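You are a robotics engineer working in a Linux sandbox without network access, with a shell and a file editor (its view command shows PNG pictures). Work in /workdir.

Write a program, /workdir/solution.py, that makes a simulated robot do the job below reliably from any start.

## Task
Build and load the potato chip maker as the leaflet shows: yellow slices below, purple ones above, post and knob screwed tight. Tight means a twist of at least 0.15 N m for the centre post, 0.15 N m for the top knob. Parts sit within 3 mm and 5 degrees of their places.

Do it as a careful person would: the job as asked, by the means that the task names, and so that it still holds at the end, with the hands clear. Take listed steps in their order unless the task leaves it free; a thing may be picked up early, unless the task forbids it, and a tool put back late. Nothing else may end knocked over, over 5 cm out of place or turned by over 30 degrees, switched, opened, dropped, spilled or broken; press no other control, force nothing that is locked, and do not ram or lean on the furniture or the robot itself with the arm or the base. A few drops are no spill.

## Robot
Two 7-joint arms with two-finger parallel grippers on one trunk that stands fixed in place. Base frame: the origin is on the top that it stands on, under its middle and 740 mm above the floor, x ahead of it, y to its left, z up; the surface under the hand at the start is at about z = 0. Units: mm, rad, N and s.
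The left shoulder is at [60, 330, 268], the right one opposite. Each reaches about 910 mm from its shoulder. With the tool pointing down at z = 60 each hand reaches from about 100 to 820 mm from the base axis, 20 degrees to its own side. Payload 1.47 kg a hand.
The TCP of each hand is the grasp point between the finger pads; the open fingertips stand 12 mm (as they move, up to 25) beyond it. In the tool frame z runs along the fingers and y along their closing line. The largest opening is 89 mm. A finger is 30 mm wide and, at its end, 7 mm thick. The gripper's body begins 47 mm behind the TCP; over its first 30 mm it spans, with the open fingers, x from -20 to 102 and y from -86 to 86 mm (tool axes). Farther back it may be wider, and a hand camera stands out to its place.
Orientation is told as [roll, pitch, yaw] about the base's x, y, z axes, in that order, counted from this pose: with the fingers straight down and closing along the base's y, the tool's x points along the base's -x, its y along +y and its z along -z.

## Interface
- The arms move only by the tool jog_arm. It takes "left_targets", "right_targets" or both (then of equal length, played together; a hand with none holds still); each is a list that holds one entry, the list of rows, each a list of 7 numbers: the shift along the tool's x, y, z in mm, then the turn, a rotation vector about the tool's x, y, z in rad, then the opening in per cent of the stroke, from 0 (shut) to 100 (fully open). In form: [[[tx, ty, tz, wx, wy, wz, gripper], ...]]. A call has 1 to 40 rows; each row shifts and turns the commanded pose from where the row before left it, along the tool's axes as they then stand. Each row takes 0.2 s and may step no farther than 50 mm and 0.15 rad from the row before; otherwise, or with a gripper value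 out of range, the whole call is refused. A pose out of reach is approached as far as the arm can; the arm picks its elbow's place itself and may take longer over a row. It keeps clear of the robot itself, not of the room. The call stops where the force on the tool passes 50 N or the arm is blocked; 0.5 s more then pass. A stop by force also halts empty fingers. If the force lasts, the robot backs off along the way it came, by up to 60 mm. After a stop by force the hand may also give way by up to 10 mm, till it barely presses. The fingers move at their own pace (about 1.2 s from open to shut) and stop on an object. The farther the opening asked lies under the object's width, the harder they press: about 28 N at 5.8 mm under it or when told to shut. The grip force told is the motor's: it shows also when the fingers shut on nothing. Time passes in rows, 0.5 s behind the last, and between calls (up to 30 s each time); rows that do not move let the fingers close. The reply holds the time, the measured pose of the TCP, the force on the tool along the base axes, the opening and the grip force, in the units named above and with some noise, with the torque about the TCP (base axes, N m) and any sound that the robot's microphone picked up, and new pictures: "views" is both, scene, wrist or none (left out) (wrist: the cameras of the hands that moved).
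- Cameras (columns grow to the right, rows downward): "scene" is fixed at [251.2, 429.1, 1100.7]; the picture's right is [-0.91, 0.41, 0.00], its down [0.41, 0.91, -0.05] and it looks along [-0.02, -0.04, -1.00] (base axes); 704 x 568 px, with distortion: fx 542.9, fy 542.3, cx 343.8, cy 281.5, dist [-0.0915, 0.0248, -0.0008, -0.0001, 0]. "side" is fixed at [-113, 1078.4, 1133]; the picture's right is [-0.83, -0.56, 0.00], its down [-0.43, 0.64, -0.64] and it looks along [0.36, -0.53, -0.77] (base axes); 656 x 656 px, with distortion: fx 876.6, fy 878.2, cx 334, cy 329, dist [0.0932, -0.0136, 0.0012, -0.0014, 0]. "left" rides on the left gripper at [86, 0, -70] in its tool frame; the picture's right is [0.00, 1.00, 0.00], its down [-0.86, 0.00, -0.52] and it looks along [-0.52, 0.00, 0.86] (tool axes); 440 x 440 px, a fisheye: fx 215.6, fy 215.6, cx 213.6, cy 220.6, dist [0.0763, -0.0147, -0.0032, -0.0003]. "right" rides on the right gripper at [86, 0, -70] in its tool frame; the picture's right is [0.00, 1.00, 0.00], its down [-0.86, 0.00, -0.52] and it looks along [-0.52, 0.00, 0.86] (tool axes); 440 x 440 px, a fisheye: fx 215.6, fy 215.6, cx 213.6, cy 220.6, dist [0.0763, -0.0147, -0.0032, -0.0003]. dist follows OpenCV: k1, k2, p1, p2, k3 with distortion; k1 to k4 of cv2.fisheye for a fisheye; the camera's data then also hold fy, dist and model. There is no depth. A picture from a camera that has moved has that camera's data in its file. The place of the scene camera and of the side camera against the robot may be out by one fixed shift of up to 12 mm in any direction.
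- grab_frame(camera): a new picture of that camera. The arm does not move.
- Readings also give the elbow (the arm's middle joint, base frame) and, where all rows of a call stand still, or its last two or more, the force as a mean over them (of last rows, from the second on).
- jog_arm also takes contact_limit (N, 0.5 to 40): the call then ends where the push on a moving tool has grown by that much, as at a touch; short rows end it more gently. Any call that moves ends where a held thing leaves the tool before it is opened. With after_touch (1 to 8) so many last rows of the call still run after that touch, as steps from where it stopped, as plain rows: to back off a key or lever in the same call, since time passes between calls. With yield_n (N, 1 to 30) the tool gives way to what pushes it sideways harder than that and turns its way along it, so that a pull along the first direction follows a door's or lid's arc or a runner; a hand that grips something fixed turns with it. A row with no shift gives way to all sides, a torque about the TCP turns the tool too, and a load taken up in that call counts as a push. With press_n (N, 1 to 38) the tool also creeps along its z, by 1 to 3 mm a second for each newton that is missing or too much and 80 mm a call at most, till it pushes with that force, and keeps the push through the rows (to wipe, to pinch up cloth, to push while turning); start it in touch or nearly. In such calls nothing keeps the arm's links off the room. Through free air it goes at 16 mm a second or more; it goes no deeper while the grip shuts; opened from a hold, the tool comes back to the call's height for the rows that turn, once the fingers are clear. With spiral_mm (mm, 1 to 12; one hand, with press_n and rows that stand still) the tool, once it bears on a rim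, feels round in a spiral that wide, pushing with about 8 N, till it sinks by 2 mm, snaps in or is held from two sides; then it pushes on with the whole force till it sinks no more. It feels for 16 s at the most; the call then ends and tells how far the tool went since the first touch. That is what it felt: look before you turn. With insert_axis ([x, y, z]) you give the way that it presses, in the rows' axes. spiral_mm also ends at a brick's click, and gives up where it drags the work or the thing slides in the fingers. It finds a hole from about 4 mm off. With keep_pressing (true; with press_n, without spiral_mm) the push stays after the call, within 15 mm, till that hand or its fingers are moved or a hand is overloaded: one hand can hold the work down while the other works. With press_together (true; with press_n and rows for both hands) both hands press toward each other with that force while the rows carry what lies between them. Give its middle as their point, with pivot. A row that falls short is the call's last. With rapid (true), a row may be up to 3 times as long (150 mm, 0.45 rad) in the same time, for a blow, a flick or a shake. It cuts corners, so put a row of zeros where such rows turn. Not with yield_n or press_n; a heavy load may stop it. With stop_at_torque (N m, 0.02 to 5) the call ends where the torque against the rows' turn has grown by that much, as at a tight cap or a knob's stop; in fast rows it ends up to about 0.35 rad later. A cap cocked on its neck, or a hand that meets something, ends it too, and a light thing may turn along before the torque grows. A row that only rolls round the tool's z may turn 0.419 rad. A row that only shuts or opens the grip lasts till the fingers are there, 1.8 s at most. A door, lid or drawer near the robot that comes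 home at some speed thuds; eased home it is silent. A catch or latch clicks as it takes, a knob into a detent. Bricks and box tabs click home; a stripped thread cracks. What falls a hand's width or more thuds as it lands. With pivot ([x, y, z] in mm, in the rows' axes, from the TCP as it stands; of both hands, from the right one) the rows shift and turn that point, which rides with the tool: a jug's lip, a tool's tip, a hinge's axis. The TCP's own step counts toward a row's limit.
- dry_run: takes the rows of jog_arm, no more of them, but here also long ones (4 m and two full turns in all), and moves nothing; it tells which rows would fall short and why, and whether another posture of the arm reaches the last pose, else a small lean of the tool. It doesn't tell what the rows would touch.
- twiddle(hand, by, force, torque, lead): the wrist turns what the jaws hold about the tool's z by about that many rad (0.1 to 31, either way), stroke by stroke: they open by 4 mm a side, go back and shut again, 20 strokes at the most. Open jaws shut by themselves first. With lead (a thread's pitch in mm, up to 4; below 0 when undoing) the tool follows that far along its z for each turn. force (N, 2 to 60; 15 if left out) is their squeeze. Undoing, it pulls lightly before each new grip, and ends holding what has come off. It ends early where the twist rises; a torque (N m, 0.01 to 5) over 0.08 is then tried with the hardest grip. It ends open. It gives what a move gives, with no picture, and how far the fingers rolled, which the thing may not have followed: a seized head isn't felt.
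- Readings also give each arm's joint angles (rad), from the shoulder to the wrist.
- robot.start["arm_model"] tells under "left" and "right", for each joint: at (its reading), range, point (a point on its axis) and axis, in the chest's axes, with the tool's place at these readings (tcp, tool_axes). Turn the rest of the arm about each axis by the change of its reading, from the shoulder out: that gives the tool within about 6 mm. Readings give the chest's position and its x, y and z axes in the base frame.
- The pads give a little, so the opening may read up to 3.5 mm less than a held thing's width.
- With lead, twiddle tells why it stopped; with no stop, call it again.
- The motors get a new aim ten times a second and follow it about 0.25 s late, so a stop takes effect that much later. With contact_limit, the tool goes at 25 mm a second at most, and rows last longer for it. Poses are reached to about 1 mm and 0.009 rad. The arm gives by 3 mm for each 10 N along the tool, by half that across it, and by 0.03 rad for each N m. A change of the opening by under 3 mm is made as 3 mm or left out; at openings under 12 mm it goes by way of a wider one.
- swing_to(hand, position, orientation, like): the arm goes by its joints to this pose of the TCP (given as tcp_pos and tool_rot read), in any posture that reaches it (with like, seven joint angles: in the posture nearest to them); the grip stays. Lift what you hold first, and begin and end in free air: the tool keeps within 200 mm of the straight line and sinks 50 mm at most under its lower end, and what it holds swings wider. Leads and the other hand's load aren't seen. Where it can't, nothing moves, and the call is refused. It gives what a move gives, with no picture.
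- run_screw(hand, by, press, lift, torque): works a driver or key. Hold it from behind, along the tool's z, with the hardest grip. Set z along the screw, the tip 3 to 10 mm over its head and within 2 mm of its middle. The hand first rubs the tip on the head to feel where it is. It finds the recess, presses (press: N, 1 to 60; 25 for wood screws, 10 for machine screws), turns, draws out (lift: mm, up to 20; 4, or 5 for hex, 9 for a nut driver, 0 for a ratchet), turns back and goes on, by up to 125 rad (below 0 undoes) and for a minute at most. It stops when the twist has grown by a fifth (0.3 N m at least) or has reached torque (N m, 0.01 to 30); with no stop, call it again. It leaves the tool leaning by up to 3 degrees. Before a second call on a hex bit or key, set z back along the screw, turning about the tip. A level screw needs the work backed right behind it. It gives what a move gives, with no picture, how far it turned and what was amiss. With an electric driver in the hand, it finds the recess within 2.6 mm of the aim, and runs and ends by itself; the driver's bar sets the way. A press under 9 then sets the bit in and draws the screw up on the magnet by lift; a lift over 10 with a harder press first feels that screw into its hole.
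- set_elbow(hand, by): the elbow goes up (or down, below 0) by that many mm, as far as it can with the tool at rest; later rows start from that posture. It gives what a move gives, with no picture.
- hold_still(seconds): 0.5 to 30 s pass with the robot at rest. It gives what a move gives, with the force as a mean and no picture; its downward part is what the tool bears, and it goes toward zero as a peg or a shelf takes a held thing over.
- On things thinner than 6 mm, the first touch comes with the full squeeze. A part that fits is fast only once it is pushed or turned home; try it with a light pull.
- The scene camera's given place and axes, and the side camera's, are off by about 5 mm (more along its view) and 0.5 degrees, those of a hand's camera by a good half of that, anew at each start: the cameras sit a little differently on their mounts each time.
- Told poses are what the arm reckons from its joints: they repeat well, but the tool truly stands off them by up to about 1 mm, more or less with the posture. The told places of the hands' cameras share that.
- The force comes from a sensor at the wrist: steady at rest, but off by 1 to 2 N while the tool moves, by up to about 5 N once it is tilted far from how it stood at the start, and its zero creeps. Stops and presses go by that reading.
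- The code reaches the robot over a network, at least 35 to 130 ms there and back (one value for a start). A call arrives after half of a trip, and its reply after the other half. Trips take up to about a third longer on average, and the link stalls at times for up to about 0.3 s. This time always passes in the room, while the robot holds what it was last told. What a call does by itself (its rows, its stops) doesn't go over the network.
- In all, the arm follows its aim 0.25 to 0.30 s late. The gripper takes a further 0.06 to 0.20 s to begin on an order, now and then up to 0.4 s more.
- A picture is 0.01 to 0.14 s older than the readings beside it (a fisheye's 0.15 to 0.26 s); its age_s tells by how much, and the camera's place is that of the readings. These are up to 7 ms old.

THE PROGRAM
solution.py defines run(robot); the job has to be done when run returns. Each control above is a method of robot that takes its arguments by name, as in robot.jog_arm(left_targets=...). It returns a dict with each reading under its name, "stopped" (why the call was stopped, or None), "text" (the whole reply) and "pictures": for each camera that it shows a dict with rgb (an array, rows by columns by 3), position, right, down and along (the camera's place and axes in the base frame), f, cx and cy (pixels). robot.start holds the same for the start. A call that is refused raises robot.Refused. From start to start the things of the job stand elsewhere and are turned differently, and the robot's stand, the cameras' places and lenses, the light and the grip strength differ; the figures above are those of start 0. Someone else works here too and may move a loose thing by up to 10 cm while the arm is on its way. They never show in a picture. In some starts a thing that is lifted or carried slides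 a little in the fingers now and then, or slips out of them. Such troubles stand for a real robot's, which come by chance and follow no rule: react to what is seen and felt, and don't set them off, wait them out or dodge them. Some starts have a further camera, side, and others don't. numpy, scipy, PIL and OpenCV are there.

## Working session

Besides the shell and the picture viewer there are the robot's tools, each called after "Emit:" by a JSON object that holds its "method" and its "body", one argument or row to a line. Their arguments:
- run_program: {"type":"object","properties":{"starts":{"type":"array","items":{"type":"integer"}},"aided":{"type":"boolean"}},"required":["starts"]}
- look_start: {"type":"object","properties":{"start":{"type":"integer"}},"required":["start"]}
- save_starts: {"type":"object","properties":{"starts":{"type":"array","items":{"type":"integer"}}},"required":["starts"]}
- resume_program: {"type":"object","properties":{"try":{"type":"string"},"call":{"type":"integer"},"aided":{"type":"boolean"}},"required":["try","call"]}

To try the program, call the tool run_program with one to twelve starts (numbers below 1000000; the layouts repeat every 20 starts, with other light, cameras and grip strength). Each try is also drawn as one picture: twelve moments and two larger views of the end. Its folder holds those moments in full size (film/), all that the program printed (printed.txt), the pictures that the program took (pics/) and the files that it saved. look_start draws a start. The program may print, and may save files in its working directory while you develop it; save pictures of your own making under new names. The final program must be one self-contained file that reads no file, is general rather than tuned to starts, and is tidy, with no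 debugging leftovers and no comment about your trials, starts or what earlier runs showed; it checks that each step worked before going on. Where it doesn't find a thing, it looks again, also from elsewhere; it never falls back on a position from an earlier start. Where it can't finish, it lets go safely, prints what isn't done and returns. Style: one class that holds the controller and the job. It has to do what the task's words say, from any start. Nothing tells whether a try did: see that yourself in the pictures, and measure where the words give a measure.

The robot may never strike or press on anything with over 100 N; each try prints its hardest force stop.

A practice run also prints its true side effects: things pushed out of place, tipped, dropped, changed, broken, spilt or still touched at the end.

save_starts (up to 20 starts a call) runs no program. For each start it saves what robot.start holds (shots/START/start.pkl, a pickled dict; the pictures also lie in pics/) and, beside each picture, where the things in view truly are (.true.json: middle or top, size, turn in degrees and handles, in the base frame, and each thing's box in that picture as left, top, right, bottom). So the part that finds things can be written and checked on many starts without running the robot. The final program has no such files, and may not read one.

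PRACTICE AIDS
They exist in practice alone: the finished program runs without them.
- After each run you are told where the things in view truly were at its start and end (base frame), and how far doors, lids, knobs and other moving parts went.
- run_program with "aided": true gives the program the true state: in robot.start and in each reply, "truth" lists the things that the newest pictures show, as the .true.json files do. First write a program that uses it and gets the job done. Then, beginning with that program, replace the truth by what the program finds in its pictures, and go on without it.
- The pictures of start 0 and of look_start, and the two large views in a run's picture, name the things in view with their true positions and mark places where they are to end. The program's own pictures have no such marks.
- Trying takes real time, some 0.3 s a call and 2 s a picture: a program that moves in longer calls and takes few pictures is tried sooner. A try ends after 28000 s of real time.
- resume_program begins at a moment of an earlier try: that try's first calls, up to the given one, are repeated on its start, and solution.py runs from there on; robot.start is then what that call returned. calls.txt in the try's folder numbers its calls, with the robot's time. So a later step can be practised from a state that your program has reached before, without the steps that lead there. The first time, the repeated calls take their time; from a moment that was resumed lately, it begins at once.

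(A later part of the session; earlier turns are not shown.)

```bash
cd /workdir/dev; cat p2_vis.py
```

```text
# ---------------------------------------------------------------- cameras

def told_pose(picture):
    axes = np.array([picture["right"], picture["down"], picture["along"]], float).T
    return np.array(picture["position"], float), Rotation.from_matrix(axes).as_matrix()


def make_view(picture, pose):
    """A picture with its camera's pose and, per pixel, how much of each tint it has."""
    rgb = cv2.GaussianBlur(np.asarray(picture["rgb"], np.float32), (0, 0), 0.7)
    r, g, b = np.moveaxis(rgb, 2, 0)
    total = r + g + b + 30
    tints = {"blue": np.minimum((b - r) / total, 0.08),
             "teal": (g - r - np.maximum(b - g, 0)) / total,
             "purple": (np.minimum(r, b) - g) / total,
             "yellow": (np.minimum(r, g) - b) / total,
             "dark": -0.2 * np.log(total)}
    green = (2 * g - r - b) / total  # wood is yellowish too, but less green than a slice
    tints["lemon"] = np.minimum(tints["yellow"], 1.4 * (green - np.median(green[total > total.mean()])))
    view = SimpleNamespace(
        rgb=rgb, tints=tints, pose=pose, fisheye=picture.get("model") == "fisheye",
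        focal=np.array([picture["f"], picture.get("fy", picture["f"])], float),
        centre=np.array([picture["cx"], picture["cy"]], float),
        dist=np.append(picture.get("dist", []), np.zeros(5))[:5],
        free=np.zeros(total.shape, np.uint8))
    view.free[3:-3, 3:-3] = 1
    if view.fisheye:
        rows, columns = np.indices(total.shape)
        view.free[np.hypot(columns - view.centre[0], rows - view.centre[1]) > 1.14 * view.focal[0]] = 0
    return view


def project(view, points):
    local = (np.asarray(points, float) - view.pose[0]) @ view.pose[1]
    k = view.dist
    if view.fisheye:
        radius = np.hypot(local[..., 0], local[..., 1]) + 1e-9
        angle = np.arctan2(radius, local[..., 2])
        square = np.minimum(angle, 1.5) ** 2
        scale = angle * (1 + square * (k[0] + square * (k[1] + square * (k[2] + square * k[3])))) / radius
    else:
        depth = np.maximum(local[..., 2], 1.0)
        square = np.minimum((local[..., 0] ** 2 + local[..., 1] ** 2) / depth ** 2, 1.5)
        scale = (1 + square * (k[0] + square * (k[1] + square * k[4]))) / depth
    return local[..., :2] * scale[..., None] * view.focal + view.centre


def sample(image, pixels):
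    """The image's values at a table of pixel positions; zero outside it."""
    pixels = np.ascontiguousarray(pixels, np.float32)
    return cv2.remap(image, pixels, None, cv2.INTER_LINEAR)


def in_sight(view, points):
    return sample(view.free, project(view, points)[None])[0] > 0


def tinted(view, tint):
    """How surely each pixel has a tint, from 0 to 1."""
    return np.clip(view.tints[tint] / 0.05 - 0.5, 0, 1) * view.free


def paint(view, mask, points, value):
    """Fills the picture of a convex body into a mask."""
    pixels = np.clip(project(view, points), -2000, 2000)
    hull = cv2.convexHull(np.round(pixels * 8).astype(np.int32))
    cv2.fillConvexPoly(mask, hull, value, shift=3)


def hide_hand(view, tool, width):
    """Marks the pixels that the camera's own gripper covers."""
    inner, tip = width / 2, tip_length(width) - 1
    finger = [(x, inner + y, z) for x in (-16, 16) for y in (-0.7, 8.5) for z in (tip, -50)]
    knuckle = [(x, inner + y, z) for x in (-13, 13) for y in (0, 16) for z in (tip - 14, -50)]
    links = [(x, y, z) for x in (-19, 19)
             for y, z in ((inner, tip - 36), (inner + 20, tip - 34), (inner + 62, -45), (max(inner - 12, 0), -55))]
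    for side in (1, -1):
        for body in (finger, knuckle, links):
            paint(view, view.free, apply(tool, np.array(body) * [1, side, 1]), 0)
    for y in range(-90, 90, 15):
        paint(view, view.free, apply(tool, [(38, y + dy, z) for dy in (0, 15) for z in (-50, -80)]), 0)


def level_map(view, centre, half, step):
    """A level grid of points round a centre, and where the picture shows them."""
    ticks = np.arange(-half, half + step / 2, step)
    points = centre + np.stack([*np.meshgrid(ticks, ticks), np.zeros((len(ticks),) * 2)], -1)
    return points, project(view, points)


# ---------------------------------------------------------------- outlines
# An outline is a list of curves (points, tangents, tint) in the thing's own frame, as
# seen from an eye. The inside lies left of the tangent and has more of the tint.

def circle(centre, radius, count):
    angles = np.arange(count) * 2 * np.pi / count
    return np.asarray(centre, float) + radius * heading(angles), heading(angles + np.pi / 2)


def line(start, end, count):
    along = np.subtract(end, start) / np.linalg.norm(np.subtract(end, start))
    return np.linspace(start, end, count), np.tile(along, (count, 1))


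def cylinder(radius, low, high):
    return np.vstack([circle([0, 0, z], radius, 48)[0] for z in (low, high)])


def sheet(half_x, half_y, z):
    """Points all over a level rectangle."""
    ticks = [np.linspace(-half, half, int(half / 1.5)) for half in (half_x, half_y)]
    return np.array([(x, y, z) for x, y in itertools.product(*ticks)])


def swollen(body, by):
    return np.vstack([body + by * step for step in (*np.eye(3), *-np.eye(3))])


def silhouette(body, eye, spacing=1.5):
    """The rim of a convex body, given by its corners."""
    ahead = body.mean(0) - eye
    across = np.cross(ahead, np.eye(3)[np.argmin(np.abs(ahead))])
    basis = np.array([across, np.cross(across, ahead), ahead])
    local = (body - eye) @ (basis / np.linalg.norm(basis, axis=1, keepdims=True)).T
    order = cv2.convexHull((1000 * local[:, :2] / local[:, 2:]).astype(np.float32), returnPoints=False)[:, 0]
    corners = body[np.append(order, order[0])]
    sides = np.diff(corners, axis=0)
    lengths = np.linalg.norm(sides, axis=1)
    ends = np.cumsum(lengths)
    marks = np.arange(spacing / 2, ends[-1], spacing)
    index = np.searchsorted(ends, marks)
    tangents = sides[index] / lengths[index, None]
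    return corners[index + 1] - tangents * (ends[index] - marks)[:, None], tangents


def facing(curve, eye):
    """For a level curve: how far its outer side faces the eye, from -1 to 1."""
    sight = eye - curve[0]
    return (np.cross(curve[1], UP) * sight).sum(1) / np.linalg.norm(sight, axis=1)


def part_of(curve, keep, tint=None):
    return curve[0][keep], curve[1][keep], tint


RACK_BODY = np.array([[x * RACK_HALF[0], y * RACK_HALF[1], z]
                      for z in (0, RACK_H) for x, y in ((1, 1), (-1, 1), (-1, -1), (1, -1))])
RACK_SLOTS = [upright([x, 44.0 * (k - 2.5), RACK_SLICE_Z]) for x in (-40, 40) for k in range(6)]
RING_SLOTS = [upright(SLOT_AT * heading(k * SIXTH) + (PLATE_H + SLICE_R) * UP, k * SIXTH) for k in range(6)]


def placed(outline, pose):
    """The outline of a thing that has a pose within another's frame."""
    return lambda eye: [(apply(pose, points), tangents @ pose[1].T, tint)
                        for points, tangents, tint in outline(apply(invert(pose), eye))]


def finger_outline(_eye):
    inner = STROKE / 2
    edges = [line([15, inner + 3, 10], [15, inner + 6, 10], 6),
             line([15, inner + 7.45, 8], [15, inner + 7.45, -2], 10),
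             line([-10, inner, 10.25], [10, inner, 10.25], 14),
             line([-14.4, inner, -18], [-14.4, inner, 5], 14)]
    mirror = np.array([1, -1, 1])
    return [(p, -t, "dark") for p, t in edges] + [(p * mirror, t * mirror, "dark") for p, t in edges]


def dish_outline(eye, covers=()):
    """The dish's rim, without what ring-wide things hide at the heights in covers."""
    rim = circle([0, 0, DISH_RIM], DISH_R + 0.15, 160)
    keep = np.ones(160, bool)
    for z in covers:
        crossing = rim[0] + (eye - rim[0]) * (z - DISH_RIM) / (eye[2] - DISH_RIM)
        keep &= np.hypot(crossing[:, 0], crossing[:, 1]) > RING_R + 3
    return [part_of(rim, keep, "blue")]


def slit_outline(eye, top):
    """The dark mouth of an empty slot, if the eye looks into it."""
    sides = (1, -1) if abs(eye[1]) < 0.45 * (eye[2] - top) else ()
    return [(*line([17 * side, 1.9 * side, top], [-17 * side, 1.9 * side, top], 12), "dark") for side in sides]


def spokes_outline(eye, filled=(), colour=None):
    """What shows how a ring is turned: its drain holes, its empty slots and its slices."""
    curves = []
    for k, slot in enumerate(RING_SLOTS):
        drain = circle(DRAIN_AT * heading((k + 0.5) * SIXTH) + PLATE_H * UP, DRAIN_R, 14)
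        curves.append(part_of(drain, facing(drain, eye) > -0.15))
        curves += placed(slotted_outline(colour) if k in filled else partial(slit_outline, top=-12.5), slot)(eye)
    return curves


def ring_outline(eye, filled=(), colour=None, hub=True):
    rim = circle([0, 0, PLATE_H], RING_R, 150)
    curves = [part_of(rim, facing(rim, eye) < 0.15),
              part_of((rim[0] - PLATE_H * UP, rim[1]), facing(rim, eye) >= 0.15)]
    return curves + [(*circle([0, 0, HUB_H], HUB_R, 40), None)] * hub + spokes_outline(eye, filled, colour)


def rack_outline(eye, stock=()):
    """The rack's rim and, where its stock is known, its slices and empty slots."""
    curves = [(*silhouette(RACK_BODY, eye, 5.0), "blue")]
    for k, slot in enumerate(RACK_SLOTS if stock else []):
        curves += placed(slotted_outline(stock[k]) if k in stock else partial(slit_outline, top=-10.0), slot)(eye)
    return curves


SLICE_BODY = cylinder(SLICE_R, -SLICE_T / 2, SLICE_T / 2)[:, [0, 2, 1]]
SOLIDS = {"post": ("teal", [cylinder(POST_R, 0.4, POST_H - 0.4), cylinder(STUD_R, POST_H, POST_H + STUD_H - 1.5)]),
          "knob": ("teal", [cylinder(KNOB_R, 0.4, KNOB_H - 0.4)]),
          "yellow": ("lemon", [SLICE_BODY]),
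          "purple": ("purple", [SLICE_BODY])}


def solid_outline(kind):
    tint, bodies = SOLIDS[kind]

    def outline(eye):
        rims = [silhouette(body, eye) for body in bodies]
        sights = [(points - eye) / np.linalg.norm(points - eye, axis=1, keepdims=True) for points, _ in rims]
        keeps = [np.abs((sight * tangents).sum(1)) < 0.96 for sight, (_, tangents) in zip(sights, rims)]
        for sight, keep in zip(sights[1:], keeps[1:]):
            keep &= (sight @ np.cross(sights[0], rims[0][1]).T).max(1) > 0.004
        return [part_of(rim, keep, tint) for rim, keep in zip(rims, keeps)]

    return outline


def slotted_outline(colour):
    """The part of a slice that stands out of its slot."""
    def outline(eye):
        rim = silhouette(SLICE_BODY, eye, 2.5)
        return [part_of(rim, rim[0][:, 2] > -6, colour)]

    return outline


# ---------------------------------------------------------------- fitting

def nearest_edges(view, pixels, normals, tint, reach):
    """How far along each normal the likeliest edge lies, and whether there is one."""
    steps = np.arange(-reach - 2, reach + 2.1, 0.5)
    probes = pixels[:, None] + steps[None, :, None] * normals[:, None]
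    colours = sample(view.rgb, probes)
    slope = np.linalg.norm(colours[:, 4:-2] - colours[:, 2:-4], axis=2)
    worth = np.sqrt(slope / (colours[:, 3:-3].sum(2) + 60))
    if tint:
        amount = sample(view.tints[tint], probes)
        drop = amount[:, :-6] - amount[:, 6:]
        worth *= np.clip(drop / np.maximum(0.8 * drop.max(1, keepdims=True), 0.06), 0, 1)
    worth *= sample(view.free, probes)[:, 3:-3]
    before, here, after = slope[:, :-2], slope[:, 1:-1], slope[:, 2:]
    worth = worth[:, 1:-1] * (here >= before) * (here > after)
    steps = steps[4:-4]
    best = np.arange(len(pixels)), np.argmax(worth * np.exp(-0.5 * (steps / reach) ** 2), 1)
    bend = np.minimum(before[best] - 2 * here[best] + after[best], -1e-6)
    return steps[best[1]] + 0.25 * (before[best] - after[best]) / bend, worth[best] > 0.1


def match_edges(view, outline, pose, reach):
    """The outline's points in sight, each with its normal and the edge found for it."""
    matches, total = [], 0
    for points, tangents, tint in outline(apply(invert(pose), view.pose[0])):
        total += len(points)
        if len(points) == 0 or not (seen := in_sight(view, apply(pose, points))).any():
            continue
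        pixels = project(view, apply(pose, points[seen]))
        along = project(view, apply(pose, points[seen] + 0.01 * tangents[seen])) - pixels
        normals = along[:, ::-1] * [-1, 1] / (np.linalg.norm(along, axis=1, keepdims=True) + 1e-12)
        offsets, found = nearest_edges(view, pixels, normals, tint, reach)
        matches.append((points[seen], normals, pixels + (offsets * found)[:, None] * normals, found))
    return [np.concatenate(column) for column in zip(*matches)], total


def fit(views, outline, pose, spread, reaches=(6, 4, 2.5, 2)):
    """Moves a pose until its outline lies on the pictures' edges.

    spread is how unsure the pose is, along and about its own axes. The result holds
    the pose, the share of the outline in sight, and the share of that which matches.
    """
    spread = np.asarray(spread, float)
    change = np.zeros(6)

    def moved(by):
        return compose(pose, (by[:3] * spread[:3], turned(by[3:] * spread[3:])))

    def misses(by):
        return np.concatenate([((project(view, apply(moved(by), points)) - edges) * normals).sum(1)
                               for view, points, normals, edges, _ in matches])

    for reach in reaches:
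        results = [match_edges(view, outline, moved(change), reach) for view in views]
        matches = [(view, *match) for view, (match, _) in zip(views, results) if match]
        if not matches:
            return SimpleNamespace(pose=pose, seen=0.0, match=0.0)
        found = np.concatenate([match[-1] for match in matches])
        miss = misses(change)
        slopes = np.stack([(misses(change + nudge) - miss) / 1e-3 for nudge in 1e-3 * np.eye(6)], 1)
        for softness in (1.0, 0.5, 0.3, 0.25):
            weighted = slopes.T * found / (1 + (miss / (softness * reach)) ** 2)
            change = change - np.linalg.solve(weighted @ slopes + 2 * np.eye(6), weighted @ miss + 2 * change)
            miss = misses(change)
    return SimpleNamespace(pose=moved(change), seen=len(found) / sum(total for _, total in results),
                           match=float(np.mean(found & (np.abs(miss) < 1.0))))


def fit_fingers(view, tool):
    """Where the open fingers truly stand in a hand camera's picture."""
    points, tangents = (np.vstack(column) for column in list(zip(*finger_outline(None)))[:2])
    along = project(view, apply(tool, points + 0.01 * tangents)) - project(view, apply(tool, points))
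    normals = along[:, ::-1] * [-1, 1] / np.linalg.norm(along, axis=1, keepdims=True)
    shifts = np.mgrid[-9:10, -9:10, -20:21:2].reshape(3, -1).T @ view.pose[1].T
    pixels = project(view, apply(tool, points) + shifts[:, None])
    contrast = sample(view.tints["dark"], pixels - 2 * normals) - sample(view.tints["dark"], pixels + 2 * normals)
    shift = shifts[np.argmax(np.minimum(contrast, 0.15).sum(1))]
    return fit([view], finger_outline, (tool[0] + shift, tool[1]), [5, 5, 5, 0.008, 0.008, 0.008], (3, 2, 2))


def best(fits):
    return max(fits, key=lambda one: one.match)


def best_first(fits, seen, match):
    """The good enough fits in the order of their merit, one for each place."""
    fits = sorted((one for one in fits if one.seen > seen and one.match > match),
                  key=lambda one: -one.match - 0.1 * one.seen)
    return [one for k, one in enumerate(fits) if all(flat(one.pose[0] - other.pose[0]) > 25 for other in fits[:k])]


def peaks(score, points, count, apart):
    """The points with the highest scores that lie some cells apart."""
    score, found = score.copy(), []
    for _ in range(count):
        row, column = np.unravel_index(np.argmax(score), score.shape)
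        found.append(points[row, column])
        cv2.circle(score, (int(column), int(row)), apart, -1e9, -1)
    return found


def circle_votes(view, image, centre, half, step, radius, soft):
    """How well a level circle fits the image's edges at each place round a centre."""
    points, pixels = level_map(view, centre, half + RING_R + 20, step)
    top = cv2.GaussianBlur(sample(image, pixels), (0, 0), 0.9)
    slope = cv2.Sobel(top, -1, 1, 0) + 1j * cv2.Sobel(top, -1, 0, 1)
    slope *= cv2.erode(sample(view.free, pixels), np.ones((5, 5)))
    field = slope ** 2 / (np.abs(slope) ** 2 + soft ** 2)
    size = int(radius / step) + 3
    y, x = np.mgrid[-size:size + 1, -size:size + 1]
    kernel = np.exp(-0.5 * ((np.hypot(x, y) - radius / step) / 0.8) ** 2 + 2j * np.arctan2(y, x))
    kernel /= np.abs(kernel).sum()
    votes = sum(cv2.filter2D(part(field).astype(np.float32), -1, part(kernel).astype(np.float32),
                             borderType=cv2.BORDER_CONSTANT) for part in (np.real, np.imag))
    return np.where(np.abs(points - centre).max(2) <= half, votes, -1).astype(np.float32), points


def find_dish(view, outline, near, half):
    votes, points = circle_votes(view, view.tints["blue"], at_height(near, DISH_RIM), half, 3.0, DISH_R, 0.15)
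    fits = [fit([view], outline, upright(at_height(point, 0)), [9, 9, 1, 0, 0, 0], (8, 4, 2.5, 2))
            for point in peaks(votes, points, 3, 4)]
    return best_first(fits, 0.25, 0.5)


def slot_bearing(view, foot):
    """The direction of a level ring's slots, from the edges that run outward."""
    angles = np.radians(np.arange(360.0))
    pixels = project(view, foot + (SLOT_H - 3) * UP + np.arange(32, 69, 2.0)[:, None, None] * heading(angles))
    dark = sample(view.tints["dark"], pixels)
    free = cv2.erode(sample(view.free, pixels), np.ones((1, 5)))
    edges = np.minimum(np.abs(np.roll(dark, 1, 1) - np.roll(dark, -1, 1)), 0.04) * free
    profile = edges.reshape(-1, 60).sum(0) / (free.reshape(-1, 60).sum(0) + 1e-6)
    return float(np.angle((profile * np.exp(6j * angles[:60])).sum()) / 6)


def find_rings(views, near, half, tilt=0.0):
    """The rings with their foot about as high as near, level within about tilt; the best match first."""
    votes = 0
    for radius, height, weight in ((RING_R, PLATE_H - 1, 1.0), (HUB_R, HUB_H, 0.6), (BORE_R, HUB_H, 0.3)):
        more, points = circle_votes(views[0], views[0].tints["dark"], near + height * UP, half, 2.0, radius, 0.04)
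        votes = votes + weight * more
    rings, spread = [], [4, 4, 1 + 40 * tilt, tilt, tilt, 0.06]
    for point in peaks(votes, points, 6, 3):
        foot = at_height(point, near[2])
        yaw = slot_bearing(views[0], foot)
        reaches = (10, 8, 6, 4, 3, 2) if tilt else (4, 3, 2, 2)
        rings.append(best(fit(views, ring_outline, upright(foot, yaw + off), spread, reaches)
                          for off in (-0.06, 0, 0.06)))
    return best_first(rings, 0.4, 0.66)


def fit_ring(view, pose, spread, hub=True, **slices):
    """Fits a ring that is about at a pose, however it has turned on its axis."""
    whole, spokes = partial(ring_outline, hub=hub, **slices), partial(spokes_outline, **slices)
    pose = fit([view], whole, pose, spread, (8, 5, 3, 2)).pose
    turns = [fit([view], spokes, spun(pose, turn), [0, 0, 0, 0, 0, 0.05], (3, 2))
             for turn in wrap(np.arange(15) * SIXTH / 15, SIXTH)]
    if best(turns).match > turns[0].match + 0.12:
        pose = best(turns).pose
    return fit([view], whole, pose, spread, (3, 2, 2))


def find_standing(view, kind, near, half):
    """The post or the knob, standing with its foot about as high as near."""
    radius, height = (POST_R, POST_H) if kind == "post" else (KNOB_R, KNOB_H)
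    teal, score = tinted(view, "teal"), 0
    for z in np.linspace(0, height, 4):
        points, pixels = level_map(view, near + z * UP, half, 2.0)
        score = score + cv2.GaussianBlur(sample(teal, pixels), (0, 0), radius / 4) / 4
    if score.max() < 0.4:
        return []
    fits = [fit([view], solid_outline(kind), upright(at_height(point, near[2])), [6, 6, 0.3, 0, 0, 0], (8, 4, 2.5, 2))
            for point in peaks(score, points, 3, 30)]
    return best_first(fits, 0.5, 0.8)


def overlap(view, mask, body):
    """The area that a body's picture shares with a mask, and the area of both together close by."""
    inside = np.zeros_like(view.free)
    paint(view, inside, body, 1)
    inside *= view.free
    return np.array([(inside * mask).sum(), (np.maximum(inside, mask) * cv2.dilate(inside, np.ones((11, 11)))).sum()])


def find_fallen(views, kind, near, half):
    """A slice, post or knob in any pose, from views of it from several sides."""
    tint, bodies = SOLIDS[kind]
    masks = [tinted(view, tint) for view in views]
    blobs = [np.sqrt(cv2.GaussianBlur(mask, (0, 0), 6)) for mask in masks]
    scores, levels = [], []
    for z in range(2, 135, 4):
        maps = [level_map(view, at_height(near, z), half, 3.0) for view in views]
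        scores.append(np.mean([sample(blob, pixels) for blob, (_, pixels) in zip(blobs, maps)], 0))
        levels.append(maps[0][0])
    points = np.take_along_axis(np.array(levels), np.argmax(scores, 0)[None, ..., None], 0)[0]
    if kind in ("post", "knob"):
        spread, attitudes = [6, 6, 6, 0.2, 0.2, 0], [(0, 0)] + [(yaw, 90) for yaw in range(0, 360, 15)]
    else:
        spread = [6, 6, 6, 0.3, 0, 0.3]
        attitudes = [(0, 90)] + [(yaw, tip) for tip in (62, 35, 10) for yaw in range(tip, 360 + tip, 45)]
    outline, fits = solid_outline(kind), []
    for point in peaks(np.max(scores, 0), points, 5, 8):
        starts = [(point - axes @ bodies[0].mean(0), axes)
                  for axes in Rotation.from_euler("ZX", attitudes, degrees=True).as_matrix()]
        rough = best(fit(views, outline, start, spread, (8, 5, 3)) for start in starts)
        one = fit(views, outline, rough.pose, spread, (4, 3, 2))
        shared, joint = sum(overlap(view, mask, apply(one.pose, bodies[0])) for view, mask in zip(views, masks))
        one.match = (one.match + 2 * shared / (joint + 1)) / 3
        fits.append(one)
    fits = best_first(fits, 0.3, 0.43)
    if kind == "knob":
        for one in fits:
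            flipped = compose(one.pose, (KNOB_H * UP, DOWN))
            one.pose = max(one.pose, flipped, key=lambda pose: sum(bore_shown(view, pose) for view in views))
    return fits


def bore_shown(view, foot):
    """Above zero if an end of the knob shows a bore, below zero if it is plain, zero if it is hidden."""
    if unit(apply(invert(foot), view.pose[0]))[2] > -0.2 or not in_sight(view, [foot[0]])[0]:
        return 0.0
    inner, outer = sample(view.tints["dark"], project(view, apply(foot, [circle(0, r, 12)[0] for r in (2, 9)])))
    return float(inner.mean() - np.median(outer)) - 0.03


def find_rack(view, near, half):
    step = 5.0
    points, pixels = level_map(view, at_height(near, RACK_H), half + 160, step)
    free = sample(view.free, pixels).astype(np.float32)
    top = cv2.GaussianBlur(sample(np.minimum(view.tints["blue"], 0.03), pixels), (0, 0), 1.0)
    slopes = [np.clip(cv2.Sobel(top, -1, *order), -0.3, 0.3) * cv2.erode(free, np.ones((5, 5))) for order in ((1, 0), (0, 1))]
    guesses = []
    for yaw in np.radians(np.arange(0, 180, 4.0)):
        shape = np.zeros((71, 71), np.float32)
        cv2.fillConvexPoly(shape, np.round((apply(upright([0, 0, 0], yaw), RACK_BODY[:4])[:, :2] / step + 35) * 8).astype(np.int32), 1, shift=3)
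        score = sum(cv2.filter2D(slope, -1, cv2.Sobel(shape, -1, *order), borderType=cv2.BORDER_CONSTANT)
                    for slope, order in zip(slopes, ((1, 0), (0, 1))))
        score[np.abs(points - near)[..., :2].max(2) > half] = 0
        guesses.append((float(score.max()), upright(at_height(peaks(score, points, 1, 1)[0], 0), yaw)))
    guesses.sort(key=lambda guess: -guess[0])
    fits = [fit([view], rack_outline, pose, [8, 8, 1, 0, 0, 0.06], (9, 5, 3, 2)) for _, pose in guesses[:3]]
    return best_first(fits, 0.5, 0.7)


def held_middle(view, tool, middle, colour):
    """Where the middle of a slice is that shows edge-on between the fingers; it cannot have slid up."""
    sights = middle - np.arange(-8, 17, 0.25)[:, None] * UP - view.pose[0]
    half = np.arcsin(SLICE_R / np.linalg.norm(sights, axis=1))
    score = 0
    for side, tint in ((1, colour), (-1, "dark")):
        rays = [Rotation.from_rotvec(np.outer(side * (half + out), tool[1][:, 1])).apply(sights)
                for out in (-0.006, 0.006)]
        inside, outside = sample(view.tints[tint], project(view, view.pose[0] + np.array(rays)))
        score = score + inside - outside
    sight = sights[np.argmax(score)]
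    return view.pose[0] + sight * max(1, (middle - view.pose[0])[2] / sight[2])


def slices_in(view, rack):
    """The colours of the slices that seem to stand in the rack, by their slots' numbers."""
    ground = project(view, apply(rack, line([0, -110, RACK_H], [0, 110, RACK_H], 23)[0]))[None]
    spots = np.array([[[x, y, z] for x in (-10, -5, 0, 5, 10) for z in (-2, 3, 8)] for y in (-2, -1, 0, 1, 2)])
    stock = {}
    for k, slot in enumerate(RACK_SLOTS):
        pixels = project(view, apply(compose(rack, slot), spots))
        more = {tint: np.median(sample(view.tints[tint], pixels), 1).max() - np.median(sample(view.tints[tint], ground))
                for tint in COLOURS}
        if max(more.values()) > 0.03 and sample(view.free, pixels).mean() > 0.5:
            stock[k] = max(more, key=more.get)
    return stock


def slice_lean(view, slot, colour):
    """How far the slice in a ring's slot leans, seen edge-on; None if there is none."""
    leans = np.radians(np.arange(-11, 11.1, 0.5))
    arc = np.radians(np.arange(-35, 16, 5))
    crest = SLICE_R * np.stack([np.sin(arc), 0 * arc, np.cos(arc)], 1)
    points = crest + np.multiply.outer(np.outer(leans, crest[:, 2] + 19), [0, 1, 0])
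    at = {y: sample(view.tints[colour], project(view, apply(slot, points + [0, y, 0]))) for y in (0, -4, 4, -9, 9)}
    score = np.median(at[0] - np.maximum.reduce([np.minimum(at[-4], at[4]), at[-9], at[9]]), 1)
    strong = leans[score > 0.6 * score.max()]
    return float(strong.min() + strong.max()) / 2 if score.max() > 0.035 else None
```

```bash
cd /workdir/dev; sed -n 1,430p p3_job.py
```

```text
# ---------------------------------------------------------------- the job

RING_Z = (DISH_FLOOR, DISH_FLOOR + HUB_H + POST_H)
SEAT_Z = {"post": RING_Z[0] + HUB_H, "knob": RING_Z[1] + HUB_H}
PITCH = {"post": 3.0, "knob": 1.25}
THREAD = {"post": 9.0, "knob": 7.5}
TIGHT = 0.22
KNOB_DRAG = 0.045  # how far the knob takes the upper ring along as it is tightened

TRAVEL_Z = 200.0
MEETING = np.array([300.0, 0.0, 300.0])
HOME = {"left": (np.array([270.0, 330.0, 250.0]), tool_axes(-np.pi / 2)),
        "right": (np.array([270.0, -330.0, 250.0]), tool_axes(np.pi / 2))}
LOOKOUTS = np.arange(-480.0, 481, 160)  # along the worktop, from the dish
ALL_ROUND = np.arange(12) * SIXTH / 2
NUDGES = [np.zeros(3), *(1.3 * heading(np.array([0, 3, 1, 4, 2, 5]) * SIXTH)), *(2.5 * heading(ALL_ROUND[1::2]))]

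# How things are held from above. The fingertips go beyond the height "at" of the thing,
# where there is room for that; leans (degrees) are tried where an upright tool cannot reach.
Grip = namedtuple("Grip", "width opening at beyond room hover turns leans")
LEANS = (0, -7, 7, -14, 14, -20, 20)
SLICE_GRIP = Grip(SLICE_T, 18.0, 0.0, -4.0, 7.0, 45.0, (0, np.pi), (0, -10, 10, -20, 20, 30, 40))
GRIPS = {"ring": Grip(2 * HUB_R, 34.5, 13.0, 5.0, 7.5, 50.0, ALL_ROUND[1::2], LEANS),
         "post": Grip(2 * POST_R, 46.0, 45.0, 12.0, 12.0, 80.0, ALL_ROUND, LEANS),
         "knob": Grip(2 * KNOB_R, 44.0, 15.0, 11.0, 11.0, 50.0, ALL_ROUND, LEANS),
         "yellow": SLICE_GRIP, "purple": SLICE_GRIP}


def grasps(kind, pose, leans=None):
    """The tool poses in which the fingers hold a thing by its top."""
    grip, found = GRIPS[kind], []
    for lean in np.radians(leans or grip.leans):
        beyond = min(grip.beyond, (grip.room - FINGER_HALF * abs(np.sin(lean))) / np.cos(lean))
        for turn in grip.turns:
            axes = tool_axes(turn, lean)
            found.append(compose(pose, (grip.at * UP + (beyond - tip_length(grip.width)) * axes[:, 2], axes)))
    return found


def fallen_grasps(kind, pose):
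    """Ways to pick up a fallen thing: its pose with z to its free side, the tool's pose, the width gripped."""
    def posed(across, free):
        return pose[0], np.array([across, np.cross(free, across), free]).T

    found, leans = [], (0, -0.25, 0.25)
    if kind not in COLOURS:
        spot, width = apply(pose, {"post": 12.0, "knob": -5.0}[kind] * UP), GRIPS[kind].width
        across = unit(np.cross(UP, pose[1][:, 2]))
        thing = posed(np.cross(across, pose[1][:, 2]), pose[1][:, 2])
        return [(thing, backed((spot, closing_along(across, lean)), tip_length(width) - 4), width) for lean in leans]
    normal = pose[1][:, 1]
    if abs(normal[2]) < 0.6:
        level = unit(np.cross(normal, UP))
        thing = posed(level, np.cross(level, normal))
        found += [(thing, tool, SLICE_T) for tool in grasps(kind, thing)]
    for yaw in bearing(normal) + np.arange(24) * SIXTH / 4:
        across = unit(np.cross(normal, np.cross(heading(yaw), normal)) + 1e-6 * UP)
        for axes in (closing_along(across, lean) for lean in leans if abs(across[2]) < 0.2):
            free = np.cross(across, normal)
            thing = posed(across, free * np.copysign(1, free @ axes @ [-0.2, 0, 1]))
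            tools = [compose((pose[0], axes), upright([x, 0, -tip_length(2 * SLICE_R)])) for x in (0, -5, 5, -9, 9)]
            found += [(thing, tool, 2 * SLICE_R) for tool in tools]
    return found


def in_the_way(tool, opening, points):
    """How many of some points the gripper would meet on its way to a pose."""
    x, y, z = apply(invert(tool), points).T
    behind, aside = tip_length(opening) - z, np.abs(y) - opening / 2
    thickness = np.interp(behind, [12, 14, 34, 60], [8, 16, 20, 62])
    fingers = (np.abs(x) < FINGER_HALF + 1) & (behind > 0) & (aside > -3) & (aside < thickness)
    return np.count_nonzero(fingers | (z < -45) & (np.abs(x - 41) < 66) & (np.abs(y) < 90))


class ChipMaker:
    """The controller of both arms, and the job. A step that does not work raises RuntimeError."""

    def __init__(self, robot):
        self.robot = robot
        self.state = robot.start
        self.opening = {hand: STROKE for hand in HANDS}
        self.mount = {}                 # each hand camera's pose on its tool
        self.parked = set()
        self.held = None
        self.known = {}                 # the poses of the things that were seen
        self.lost = {}                  # where things went missing
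        self.stock = {}                 # the colours in the rack's slots
        self.rings = []                 # how the rings on the dish are turned
        self.filled = [set(), set()]    # the filled slots of the lower and the upper ring
        self.gaps = {}                  # how far the post and the knob have still to go on their threads
        self.failures = Counter()       # those of the present step, by the number of slices in place

    @property
    def tries(self):
        """How often the present step has failed at the point where it now is."""
        return self.failures[sum(map(len, self.filled))]

    def log(self, *words):
        pass

    # ------------------------------------------------------------ moving

    def tool(self, hand):
        turn = Rotation.from_euler("xyz", self.state[hand + "_tool_rot"]).as_matrix()
        return np.array(self.state[hand + "_tcp_pos"], float), turn @ DOWN

    def width(self, hand):
        return float(self.state[hand + "_width"])

    def jog(self, hand, steps, views="none", **options):
        """Plays rows of six numbers; tells why they were stopped, if they were."""
        rows = [[*map(float, step), min(100.0, 100 * float(self.opening[hand]) / STROKE)] for step in steps]
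        for first in range(0, len(rows), 40):
            self.state = self.robot.jog_arm(**{hand + "_targets": [rows[first:first + 40]]}, views=views, **options)
            if self.state["stopped"]:
                break
        self.check_hold()
        return self.state["stopped"]

    def steps(self, hand, pose, stride):
        """The rows that lead straight to a pose."""
        position, axes = self.tool(hand)
        shift, turn = pose[0] - position, turn_between(axes, pose[1])
        count = int(max(np.linalg.norm(shift) / stride, np.linalg.norm(turn) / 0.145)) + 1
        return [[*shift @ axes @ turned(turn * k / count) / count, *turn / count] for k in range(count)]

    def move(self, hand, pose, stride=45.0):
        """Moves straight through free air."""
        if stopped := self.jog(hand, self.steps(hand, pose, stride)):
            raise RuntimeError(stopped)
        if np.linalg.norm(self.tool(hand)[0] - pose[0]) > 12:
            self.log("short", self.tool(hand)[0], pose[0], self.state[hand + "_joint angles"])
            raise RuntimeError(f"the {hand} arm fell short")

    def settle(self, hand, pose):
        """Goes to a pose, and again while the pads stand off it, above all sideways."""
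        for _ in range(4):
            here = self.tool(hand)
            miss = (apply(here, PADS) - apply(pose, PADS)) @ pose[1] / [0.5, 0.4, 1.0]
            if np.linalg.norm(miss) < 1 and np.linalg.norm(turn_between(here[1], pose[1])) < 0.012:
                return
            self.move(hand, pose, 20.0)

    def feel(self, hand, pose, force, stride=4.0):
        """Goes gently to a pose; tells how far above it the tool came to rest."""
        self.jog(hand, self.steps(hand, pose, stride), contact_limit=force)
        return float(self.tool(hand)[0][2] - pose[0][2])

    def lower(self, hand, pose, force, stride):
        """Like feel, but goes on straight down as long as a touch proves to be a mere graze."""
        left = self.feel(hand, pose, force, stride)
        sunk = np.inf
        while left > 2 and sunk > 1:
            sunk = left - self.feel(hand, (at_height(self.tool(hand)[0], pose[0][2]), pose[1]), force, 1.0)
            self.log("lower", left, sunk, (self.tool(hand)[0] - pose[0]) @ pose[1])
            left -= sunk
        return left

    def rise(self, hand, by):
        self.move(hand, raised(self.tool(hand), by), 15.0)

    def set_fingers(self, hand, opening):
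        self.opening[hand] = opening
        self.jog(hand, np.zeros((2, 6)))

    def postures(self, hand, poses):
        return joint_angles(self.robot.start["arm_model"][hand], np.array(self.state["chest position"], float), poses)

    def swing(self, hand, pose):
        """Goes by the joints, so that the arm arrives with its elbow up."""
        posture = self.postures(hand, [pose])[0]
        if np.isnan(posture).any():
            raise RuntimeError(f"the {hand} arm cannot reach")
        self.state = self.robot.swing_to(hand=hand, position=pose[0].tolist(), like=posture.tolist(),
                                         orientation=Rotation.from_matrix(pose[1] @ DOWN).as_euler("xyz").tolist())
        self.check_hold()
        if self.state["stopped"]:
            raise RuntimeError(self.state["stopped"])

    def travel(self, hand, goal):
        """Lifts, swings across above everything on the worktop, and lowers."""
        start = self.tool(hand)
        if flat(goal[0] - start[0]) > 15 or np.linalg.norm(turn_between(start[1], goal[1])) > 0.2:
            if start[0][2] < TRAVEL_Z - 5:
                self.move(hand, (at_height(start[0], TRAVEL_Z), start[1]))
            self.swing(hand, (at_height(goal[0], max(goal[0][2], TRAVEL_Z)), goal[1]))
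        if np.linalg.norm(goal[0] - self.tool(hand)[0]) > 3:
            self.move(hand, goal)

    def park(self, hand):
        if hand not in self.parked:
            self.travel(hand, HOME[hand])
            self.parked.add(hand)
            self.swing(hand, raised(HOME[hand], 280))

    def unpark(self, hand):
        if hand in self.parked:
            self.swing(hand, HOME[hand])
            self.parked.discard(hand)

    def go(self, hand, goal):
        """Takes a hand to a pose, with the other arm out of the way."""
        self.park(OTHER[hand])
        self.unpark(hand)
        self.travel(hand, goal)

    def strain(self, hand, poses):
        """How awkward each tool pose is for an arm; infinite where it is out of reach."""
        above = [(at_height(position, max(position[2], TRAVEL_Z)), axes) for position, axes in poses]
        low, high = np.split(self.postures(hand, [*poses, *above]), 2)
        lean = np.array([slant(-axes[:, 2]) for _, axes in poses])
        apart = np.array([min(map(flat, apply(pose, [[0, 0, 0], [100, 0, -70]]) - SHOULDER[OTHER[hand]]))
                          for pose in poses])
        elbow_in = -298 * np.sin(high[:, 1] + 0.18) * np.sin(high[:, 0]) * (hand == "right")
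        excess = [5 * (low[:, 3] - 3.0), 2 * (1.3 - high[:, 3]), 0.02 * (280 - apart), 0.05 * (elbow_in - 20)]
        limits = [apart > 150, low[:, 3] < 3.11, high[:, 3] > 0.8, low[:, 5] > 0.2, np.abs(low[:, 6]) < 2.85]
        return np.where(np.all(limits, 0), 6 * lean + 0.2 * low[:, 6] ** 2 + np.maximum(excess, 0).sum(0), np.inf)

    def easiest(self, poses, hands=HANDS, extra=lambda hand: 0):
        """The hand, and the number of the tool pose, with the least strain and extra cost."""
        costs = np.array([self.strain(hand, poses) + extra(hand) for hand in hands])
        if not np.isfinite(costs.min()):
            raise RuntimeError("the place is out of reach")
        which, index = np.unravel_index(np.argmin(costs), costs.shape)
        return hands[which], index

    # ------------------------------------------------------------ seeing

    def picture(self, hand):
        self.jog(hand, np.zeros((1, 6)), views="wrist")
        return self.state["pictures"][hand]

    def calibrate(self, hand):
        """Finds from the open fingers where the camera sits on the hand."""
        if self.tries:
            self.travel(hand, (HOME[hand][0], tool_axes(np.pi / 2 - self.tries * np.pi / 5)))
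        picture = self.picture(hand)
        told = told_pose(picture)
        fingers = fit_fingers(make_view(picture, told), self.tool(hand))
        self.log("calibrate", hand, fingers.match)
        if fingers.match < 0.85 - 0.1 * self.tries:
            raise RuntimeError(f"the {hand} camera does not show its fingers well")
        self.mount[hand] = compose(invert(fingers.pose), told)

    def look(self, hand):
        picture, tool = self.picture(hand), self.tool(hand)
        view = make_view(picture, compose(tool, self.mount[hand]))
        hide_hand(view, tool, self.width(hand))
        return view

    def overlook(self, point, ahead, hands=HANDS):
        """A view from a point, or from so far ahead of it; at 75 the camera is straight above it."""
        poses = [(point + ahead * heading(yaw), tool_axes(yaw)) for yaw in ALL_ROUND + 0.2 * self.tries]
        hand, index = self.easiest(poses, hands, lambda one: 0.7 * (one in self.parked))
        self.opening[hand] = STROKE
        self.go(hand, poses[index])
        return self.look(hand)

    def outline(self, kind):
        if kind == "rack":
            return partial(rack_outline, stock=self.stock)
        if kind == "dish":
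            return partial(dish_outline, covers=RING_Z[1:len(self.rings)])
        return ring_outline if kind == "ring" else solid_outline(kind)

    def detect(self, view, kind, near, half):
        """The things of a kind that stand on their own in a square round a point."""
        if kind == "dish":
            return find_dish(view, self.outline(kind), near, half)
        if kind == "rack":
            return find_rack(view, near, half)
        near = at_height(near, 3.0)
        fits = find_rings([view], near, half) if kind == "ring" else find_standing(view, kind, near, half)
        return [one for one in fits if "dish" in self.known and flat(one.pose[0] - self.known["dish"][0]) > DISH_R]

    def search(self, kind):
        """Looks over the worktop, from one place after another, until the thing is seen."""
        middle = 140 if kind == "dish" else self.place("dish")[0][1]
        first = middle + {"dish": 0, "rack": 300}.get(kind, -450)
        for y in sorted(middle + LOOKOUTS + 15 * self.tries, key=lambda y: abs(y - first)):
            hand = self.held.hand if self.held else "left" if y > 0 else "right"
            lookout = np.array([340.0, y, 240.0]), tool_axes(np.pi)
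            if np.isinf(self.strain(hand, [lookout])[0]):
                lookout = lookout[0], tool_axes(np.pi / 2 * np.sign(SHOULDER[hand][1] - y))
            if np.isinf(self.strain(hand, [lookout])[0]):
                continue
            if not self.held:
                self.opening[hand] = STROKE
            self.go(hand, lookout)
            view = self.look(hand)
            for other in ("dish", "rack", "ring", "post", "knob"):
                if other not in self.known and (fits := self.detect(view, other, np.array([330.0, y, 0]), 340)):
                    self.log("search", other, [(one.pose[0].round(1), round(one.seen, 2), round(one.match, 2)) for one in fits])
                    self.known[other] = fits[0].pose
            if kind in self.known:
                return
        self.lost[kind] = np.array([330.0, first, 0])
        raise RuntimeError(f"the {kind} is nowhere to be seen")

    def place(self, kind):
            self.search(kind)
        return self.known[kind]

    def confirm(self, views, kind):
        """Refines a thing's pose; tells whether it still stands where it was thought to."""
        before = self.known.pop(kind)
        if kind in ("dish", "rack"):
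            before = at_height(before[0], 0), before[1]
        spread = {"dish": [0.3, 0, 0, 0], "rack": [0.7, 0, 0, 0.03], "ring": [2, 0.004, 0.004, 0.04]}
        seen = fit(views, self.outline(kind), before, [4, 4, *spread.get(kind, [2, 0, 0, 0])], (8, 5, 3, 2))
        self.log("confirm", kind, seen.pose[0].round(1), np.degrees(bearing(seen.pose[1][:, 0])).round(1), round(seen.seen, 2), round(seen.match, 2))
        if seen.seen < 0.2 or seen.match < (0.5 if kind == "rack" else 0.6):
            fits = self.detect(views[-1], kind, before[0], 130)
            self.log("again", kind, [(one.pose[0].round(1), round(one.seen, 2), round(one.match, 2)) for one in fits])
            if not fits:
                raise RuntimeError(f"the {kind} is not where it was")
            seen = min(fits, key=lambda one: flat(one.pose[0] - before[0]))
            if kind == "rack" and seen.pose[1][:, 0] @ before[1][:, 0] < 0:
                seen.pose = spun(seen.pose, np.pi)
        self.known[kind] = seen.pose
        return flat(seen.pose[0] - before[0]) < 8 and np.linalg.norm(turn_between(before[1], seen.pose[1])) < 0.1

    def on_axis(self, height, yaw=0.0):
        """An upright pose on the dish's axis."""
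        return upright(at_height(self.place("dish")[0], height), yaw)

    def slot(self, tier, k):
        return compose(self.on_axis(RING_Z[tier], self.rings[tier]), RING_SLOTS[k])

    def see_ring(self, view):
        """Refines where the dish is, and how the uppermost ring on it is turned."""
        tier = len(self.rings) - 1
        seen = fit_ring(view, self.on_axis(RING_Z[tier], self.rings[tier]), [3, 3, 0.3, 0.002, 0.002, 0.05],
                        hub=tier >= len(self.gaps), filled=self.filled[tier], colour=COLOURS[tier])
        self.log("see ring", tier, seen.pose[0].round(1), np.degrees(bearing(seen.pose[1][:, 0])).round(1), round(seen.seen, 2), round(seen.match, 2))
        if seen.match < 0.4:
            del self.known["dish"]
            raise RuntimeError("the ring is not where it was put")
        self.known["dish"] = upright(at_height(seen.pose[0], 0))
        self.rings[tier] = bearing(seen.pose[1][:, 0])

    def survey_ring(self, tier):
        """Sees which slots of a ring are filled; gives those whose slices lean."""
        view = self.overlook(self.on_axis(RING_Z[tier] + 135)[0], 75)
        self.see_ring(view)
        leans = {k: slice_lean(view, self.slot(tier, k), COLOURS[tier]) for k in range(6)}
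        self.log("leans", [lean and round(lean, 3) for lean in leans.values()])
        self.filled[tier] = {k for k, lean in leans.items() if lean is not None}
        return [k for k in self.filled[tier] if abs(leans[k]) > 0.05]

    def survey_rack(self):
        """Sees which slice stands in which slot of the rack."""
        self.stock = {}
        for _ in range(2):
            view = self.overlook(at_height(self.place("rack")[0], TRAVEL_Z), -20, ("left",))
            if self.confirm([view], "rack"):
                break
        self.stock = slices_in(view, self.known["rack"])
        self.log("stock", "".join(self.stock.get(k, "-")[0] for k in range(12)))

    # ------------------------------------------------------------ holding

    def holds(self, hand, width):
        """Whether the fingers rest on something that wide; the force of a light pinch tells too little."""
        pressing = self.opening[hand] > 0 or self.state[hand + "_gripper_force"] > 3
        return pressing and max(width - 5.5, 0.8) < self.width(hand) < width + 2

    def check_hold(self, seen=True):
        held = self.held
        if held and not (seen and self.holds(held.hand, held.width)):
            self.held, self.lost[held.kind] = None, self.tool(held.hand)[0]
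            raise RuntimeError(f"the {name_of(held.kind)} slipped out of the fingers")

    def take_hold(self, hand, kind, pose, width):
        """Checks that the closed fingers have a thing, and notes how it sits in them."""
        self.log("width", self.width(hand), self.state[hand + "_gripper_force"], self.state[hand + "_contact_force"])
        if not self.holds(hand, width):
            raise RuntimeError(f"the fingers missed the {name_of(kind)}")
        self.lost.pop(kind, None)
        position, axes = compose(invert(self.tool(hand)), pose)
        self.held = SimpleNamespace(hand=hand, kind=kind, width=width, pose=(position * [1, 0, 1], axes),
                                    origin=self.held.origin if self.held else pose)

    def grab(self, hand, kind, pose, grasp):
        """From above a thing: goes down round it, grips it and lifts it."""
        self.settle(hand, raised(grasp, 30))
        if self.feel(hand, grasp, 5) > 2.5:
            raise RuntimeError(f"the fingers met something on their way round the {name_of(kind)}")
        self.log("grab", kind, hand, "miss", (self.tool(hand)[0] - grasp[0]).round(1), self.state[hand + "_joint angles"])
        self.set_fingers(hand, 0.0)
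        self.take_hold(hand, kind, pose, GRIPS[kind].width)
        self.rise(hand, 35)

    def let_go(self):
        held, self.held = self.held, None
        self.set_fingers(held.hand, max(GRIPS[held.kind].opening, held.width + 4))
        self.rise(held.hand, GRIPS[held.kind].hover + 5)

    def carrying(self, pose):
        """The tool pose that brings the held thing to a pose."""
        return compose(pose, invert(self.held.pose))

    def inspect_hold(self, view):
        """Sees whether the held part has shifted in the fingers, then masks it in the view."""
        held, tool = self.held, self.tool(self.held.hand)
        before = compose(tool, held.pose)
        if held.kind == "ring":
            seen, bodies = fit_ring(view, before, [2, 2, 3, 0.03, 0.03, 0.05]), [cylinder(RING_R + 2, 0, SLOT_H)]
        else:
            pads = compose(tool, upright(PADS))
            inner = compose(invert(pads), before)
            outline, bodies = placed(solid_outline(held.kind), inner), SOLIDS[held.kind][1]
            seen = best(fit([view], outline, raised(pads, -drop), [2, 0.2, 2, 0.01, 0.05, 0], (8, 5, 3, 2))
                        for drop in (0, 6, 12))
            seen.pose = compose(seen.pose, inner)
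        gripped = GRIPS[held.kind].at * UP
        shift, turn = apply(seen.pose, gripped) - apply(before, gripped), turn_between(before[1], seen.pose[1])
        self.log("in hand", held.kind, (shift @ tool[1]).round(1), np.degrees(before[1] @ turn @ tool[1]).round(1), round(seen.seen, 2), round(seen.match, 2))
        self.check_hold(seen.match > 0.3 or self.opening[held.hand] == 0)
        if seen.match > 0.55:
            shifted = np.linalg.norm(shift) > 2.5 or flat(turn) > 0.06
            held.pose = compose(invert(tool), seen.pose) if shifted else spun(held.pose, turn[2])
        for body in bodies:
            paint(view, view.free, apply(compose(tool, held.pose), body), 0)

    def take(self, kind, goal):
        """Picks up a standing part in a way that can bring it to a goal."""
```

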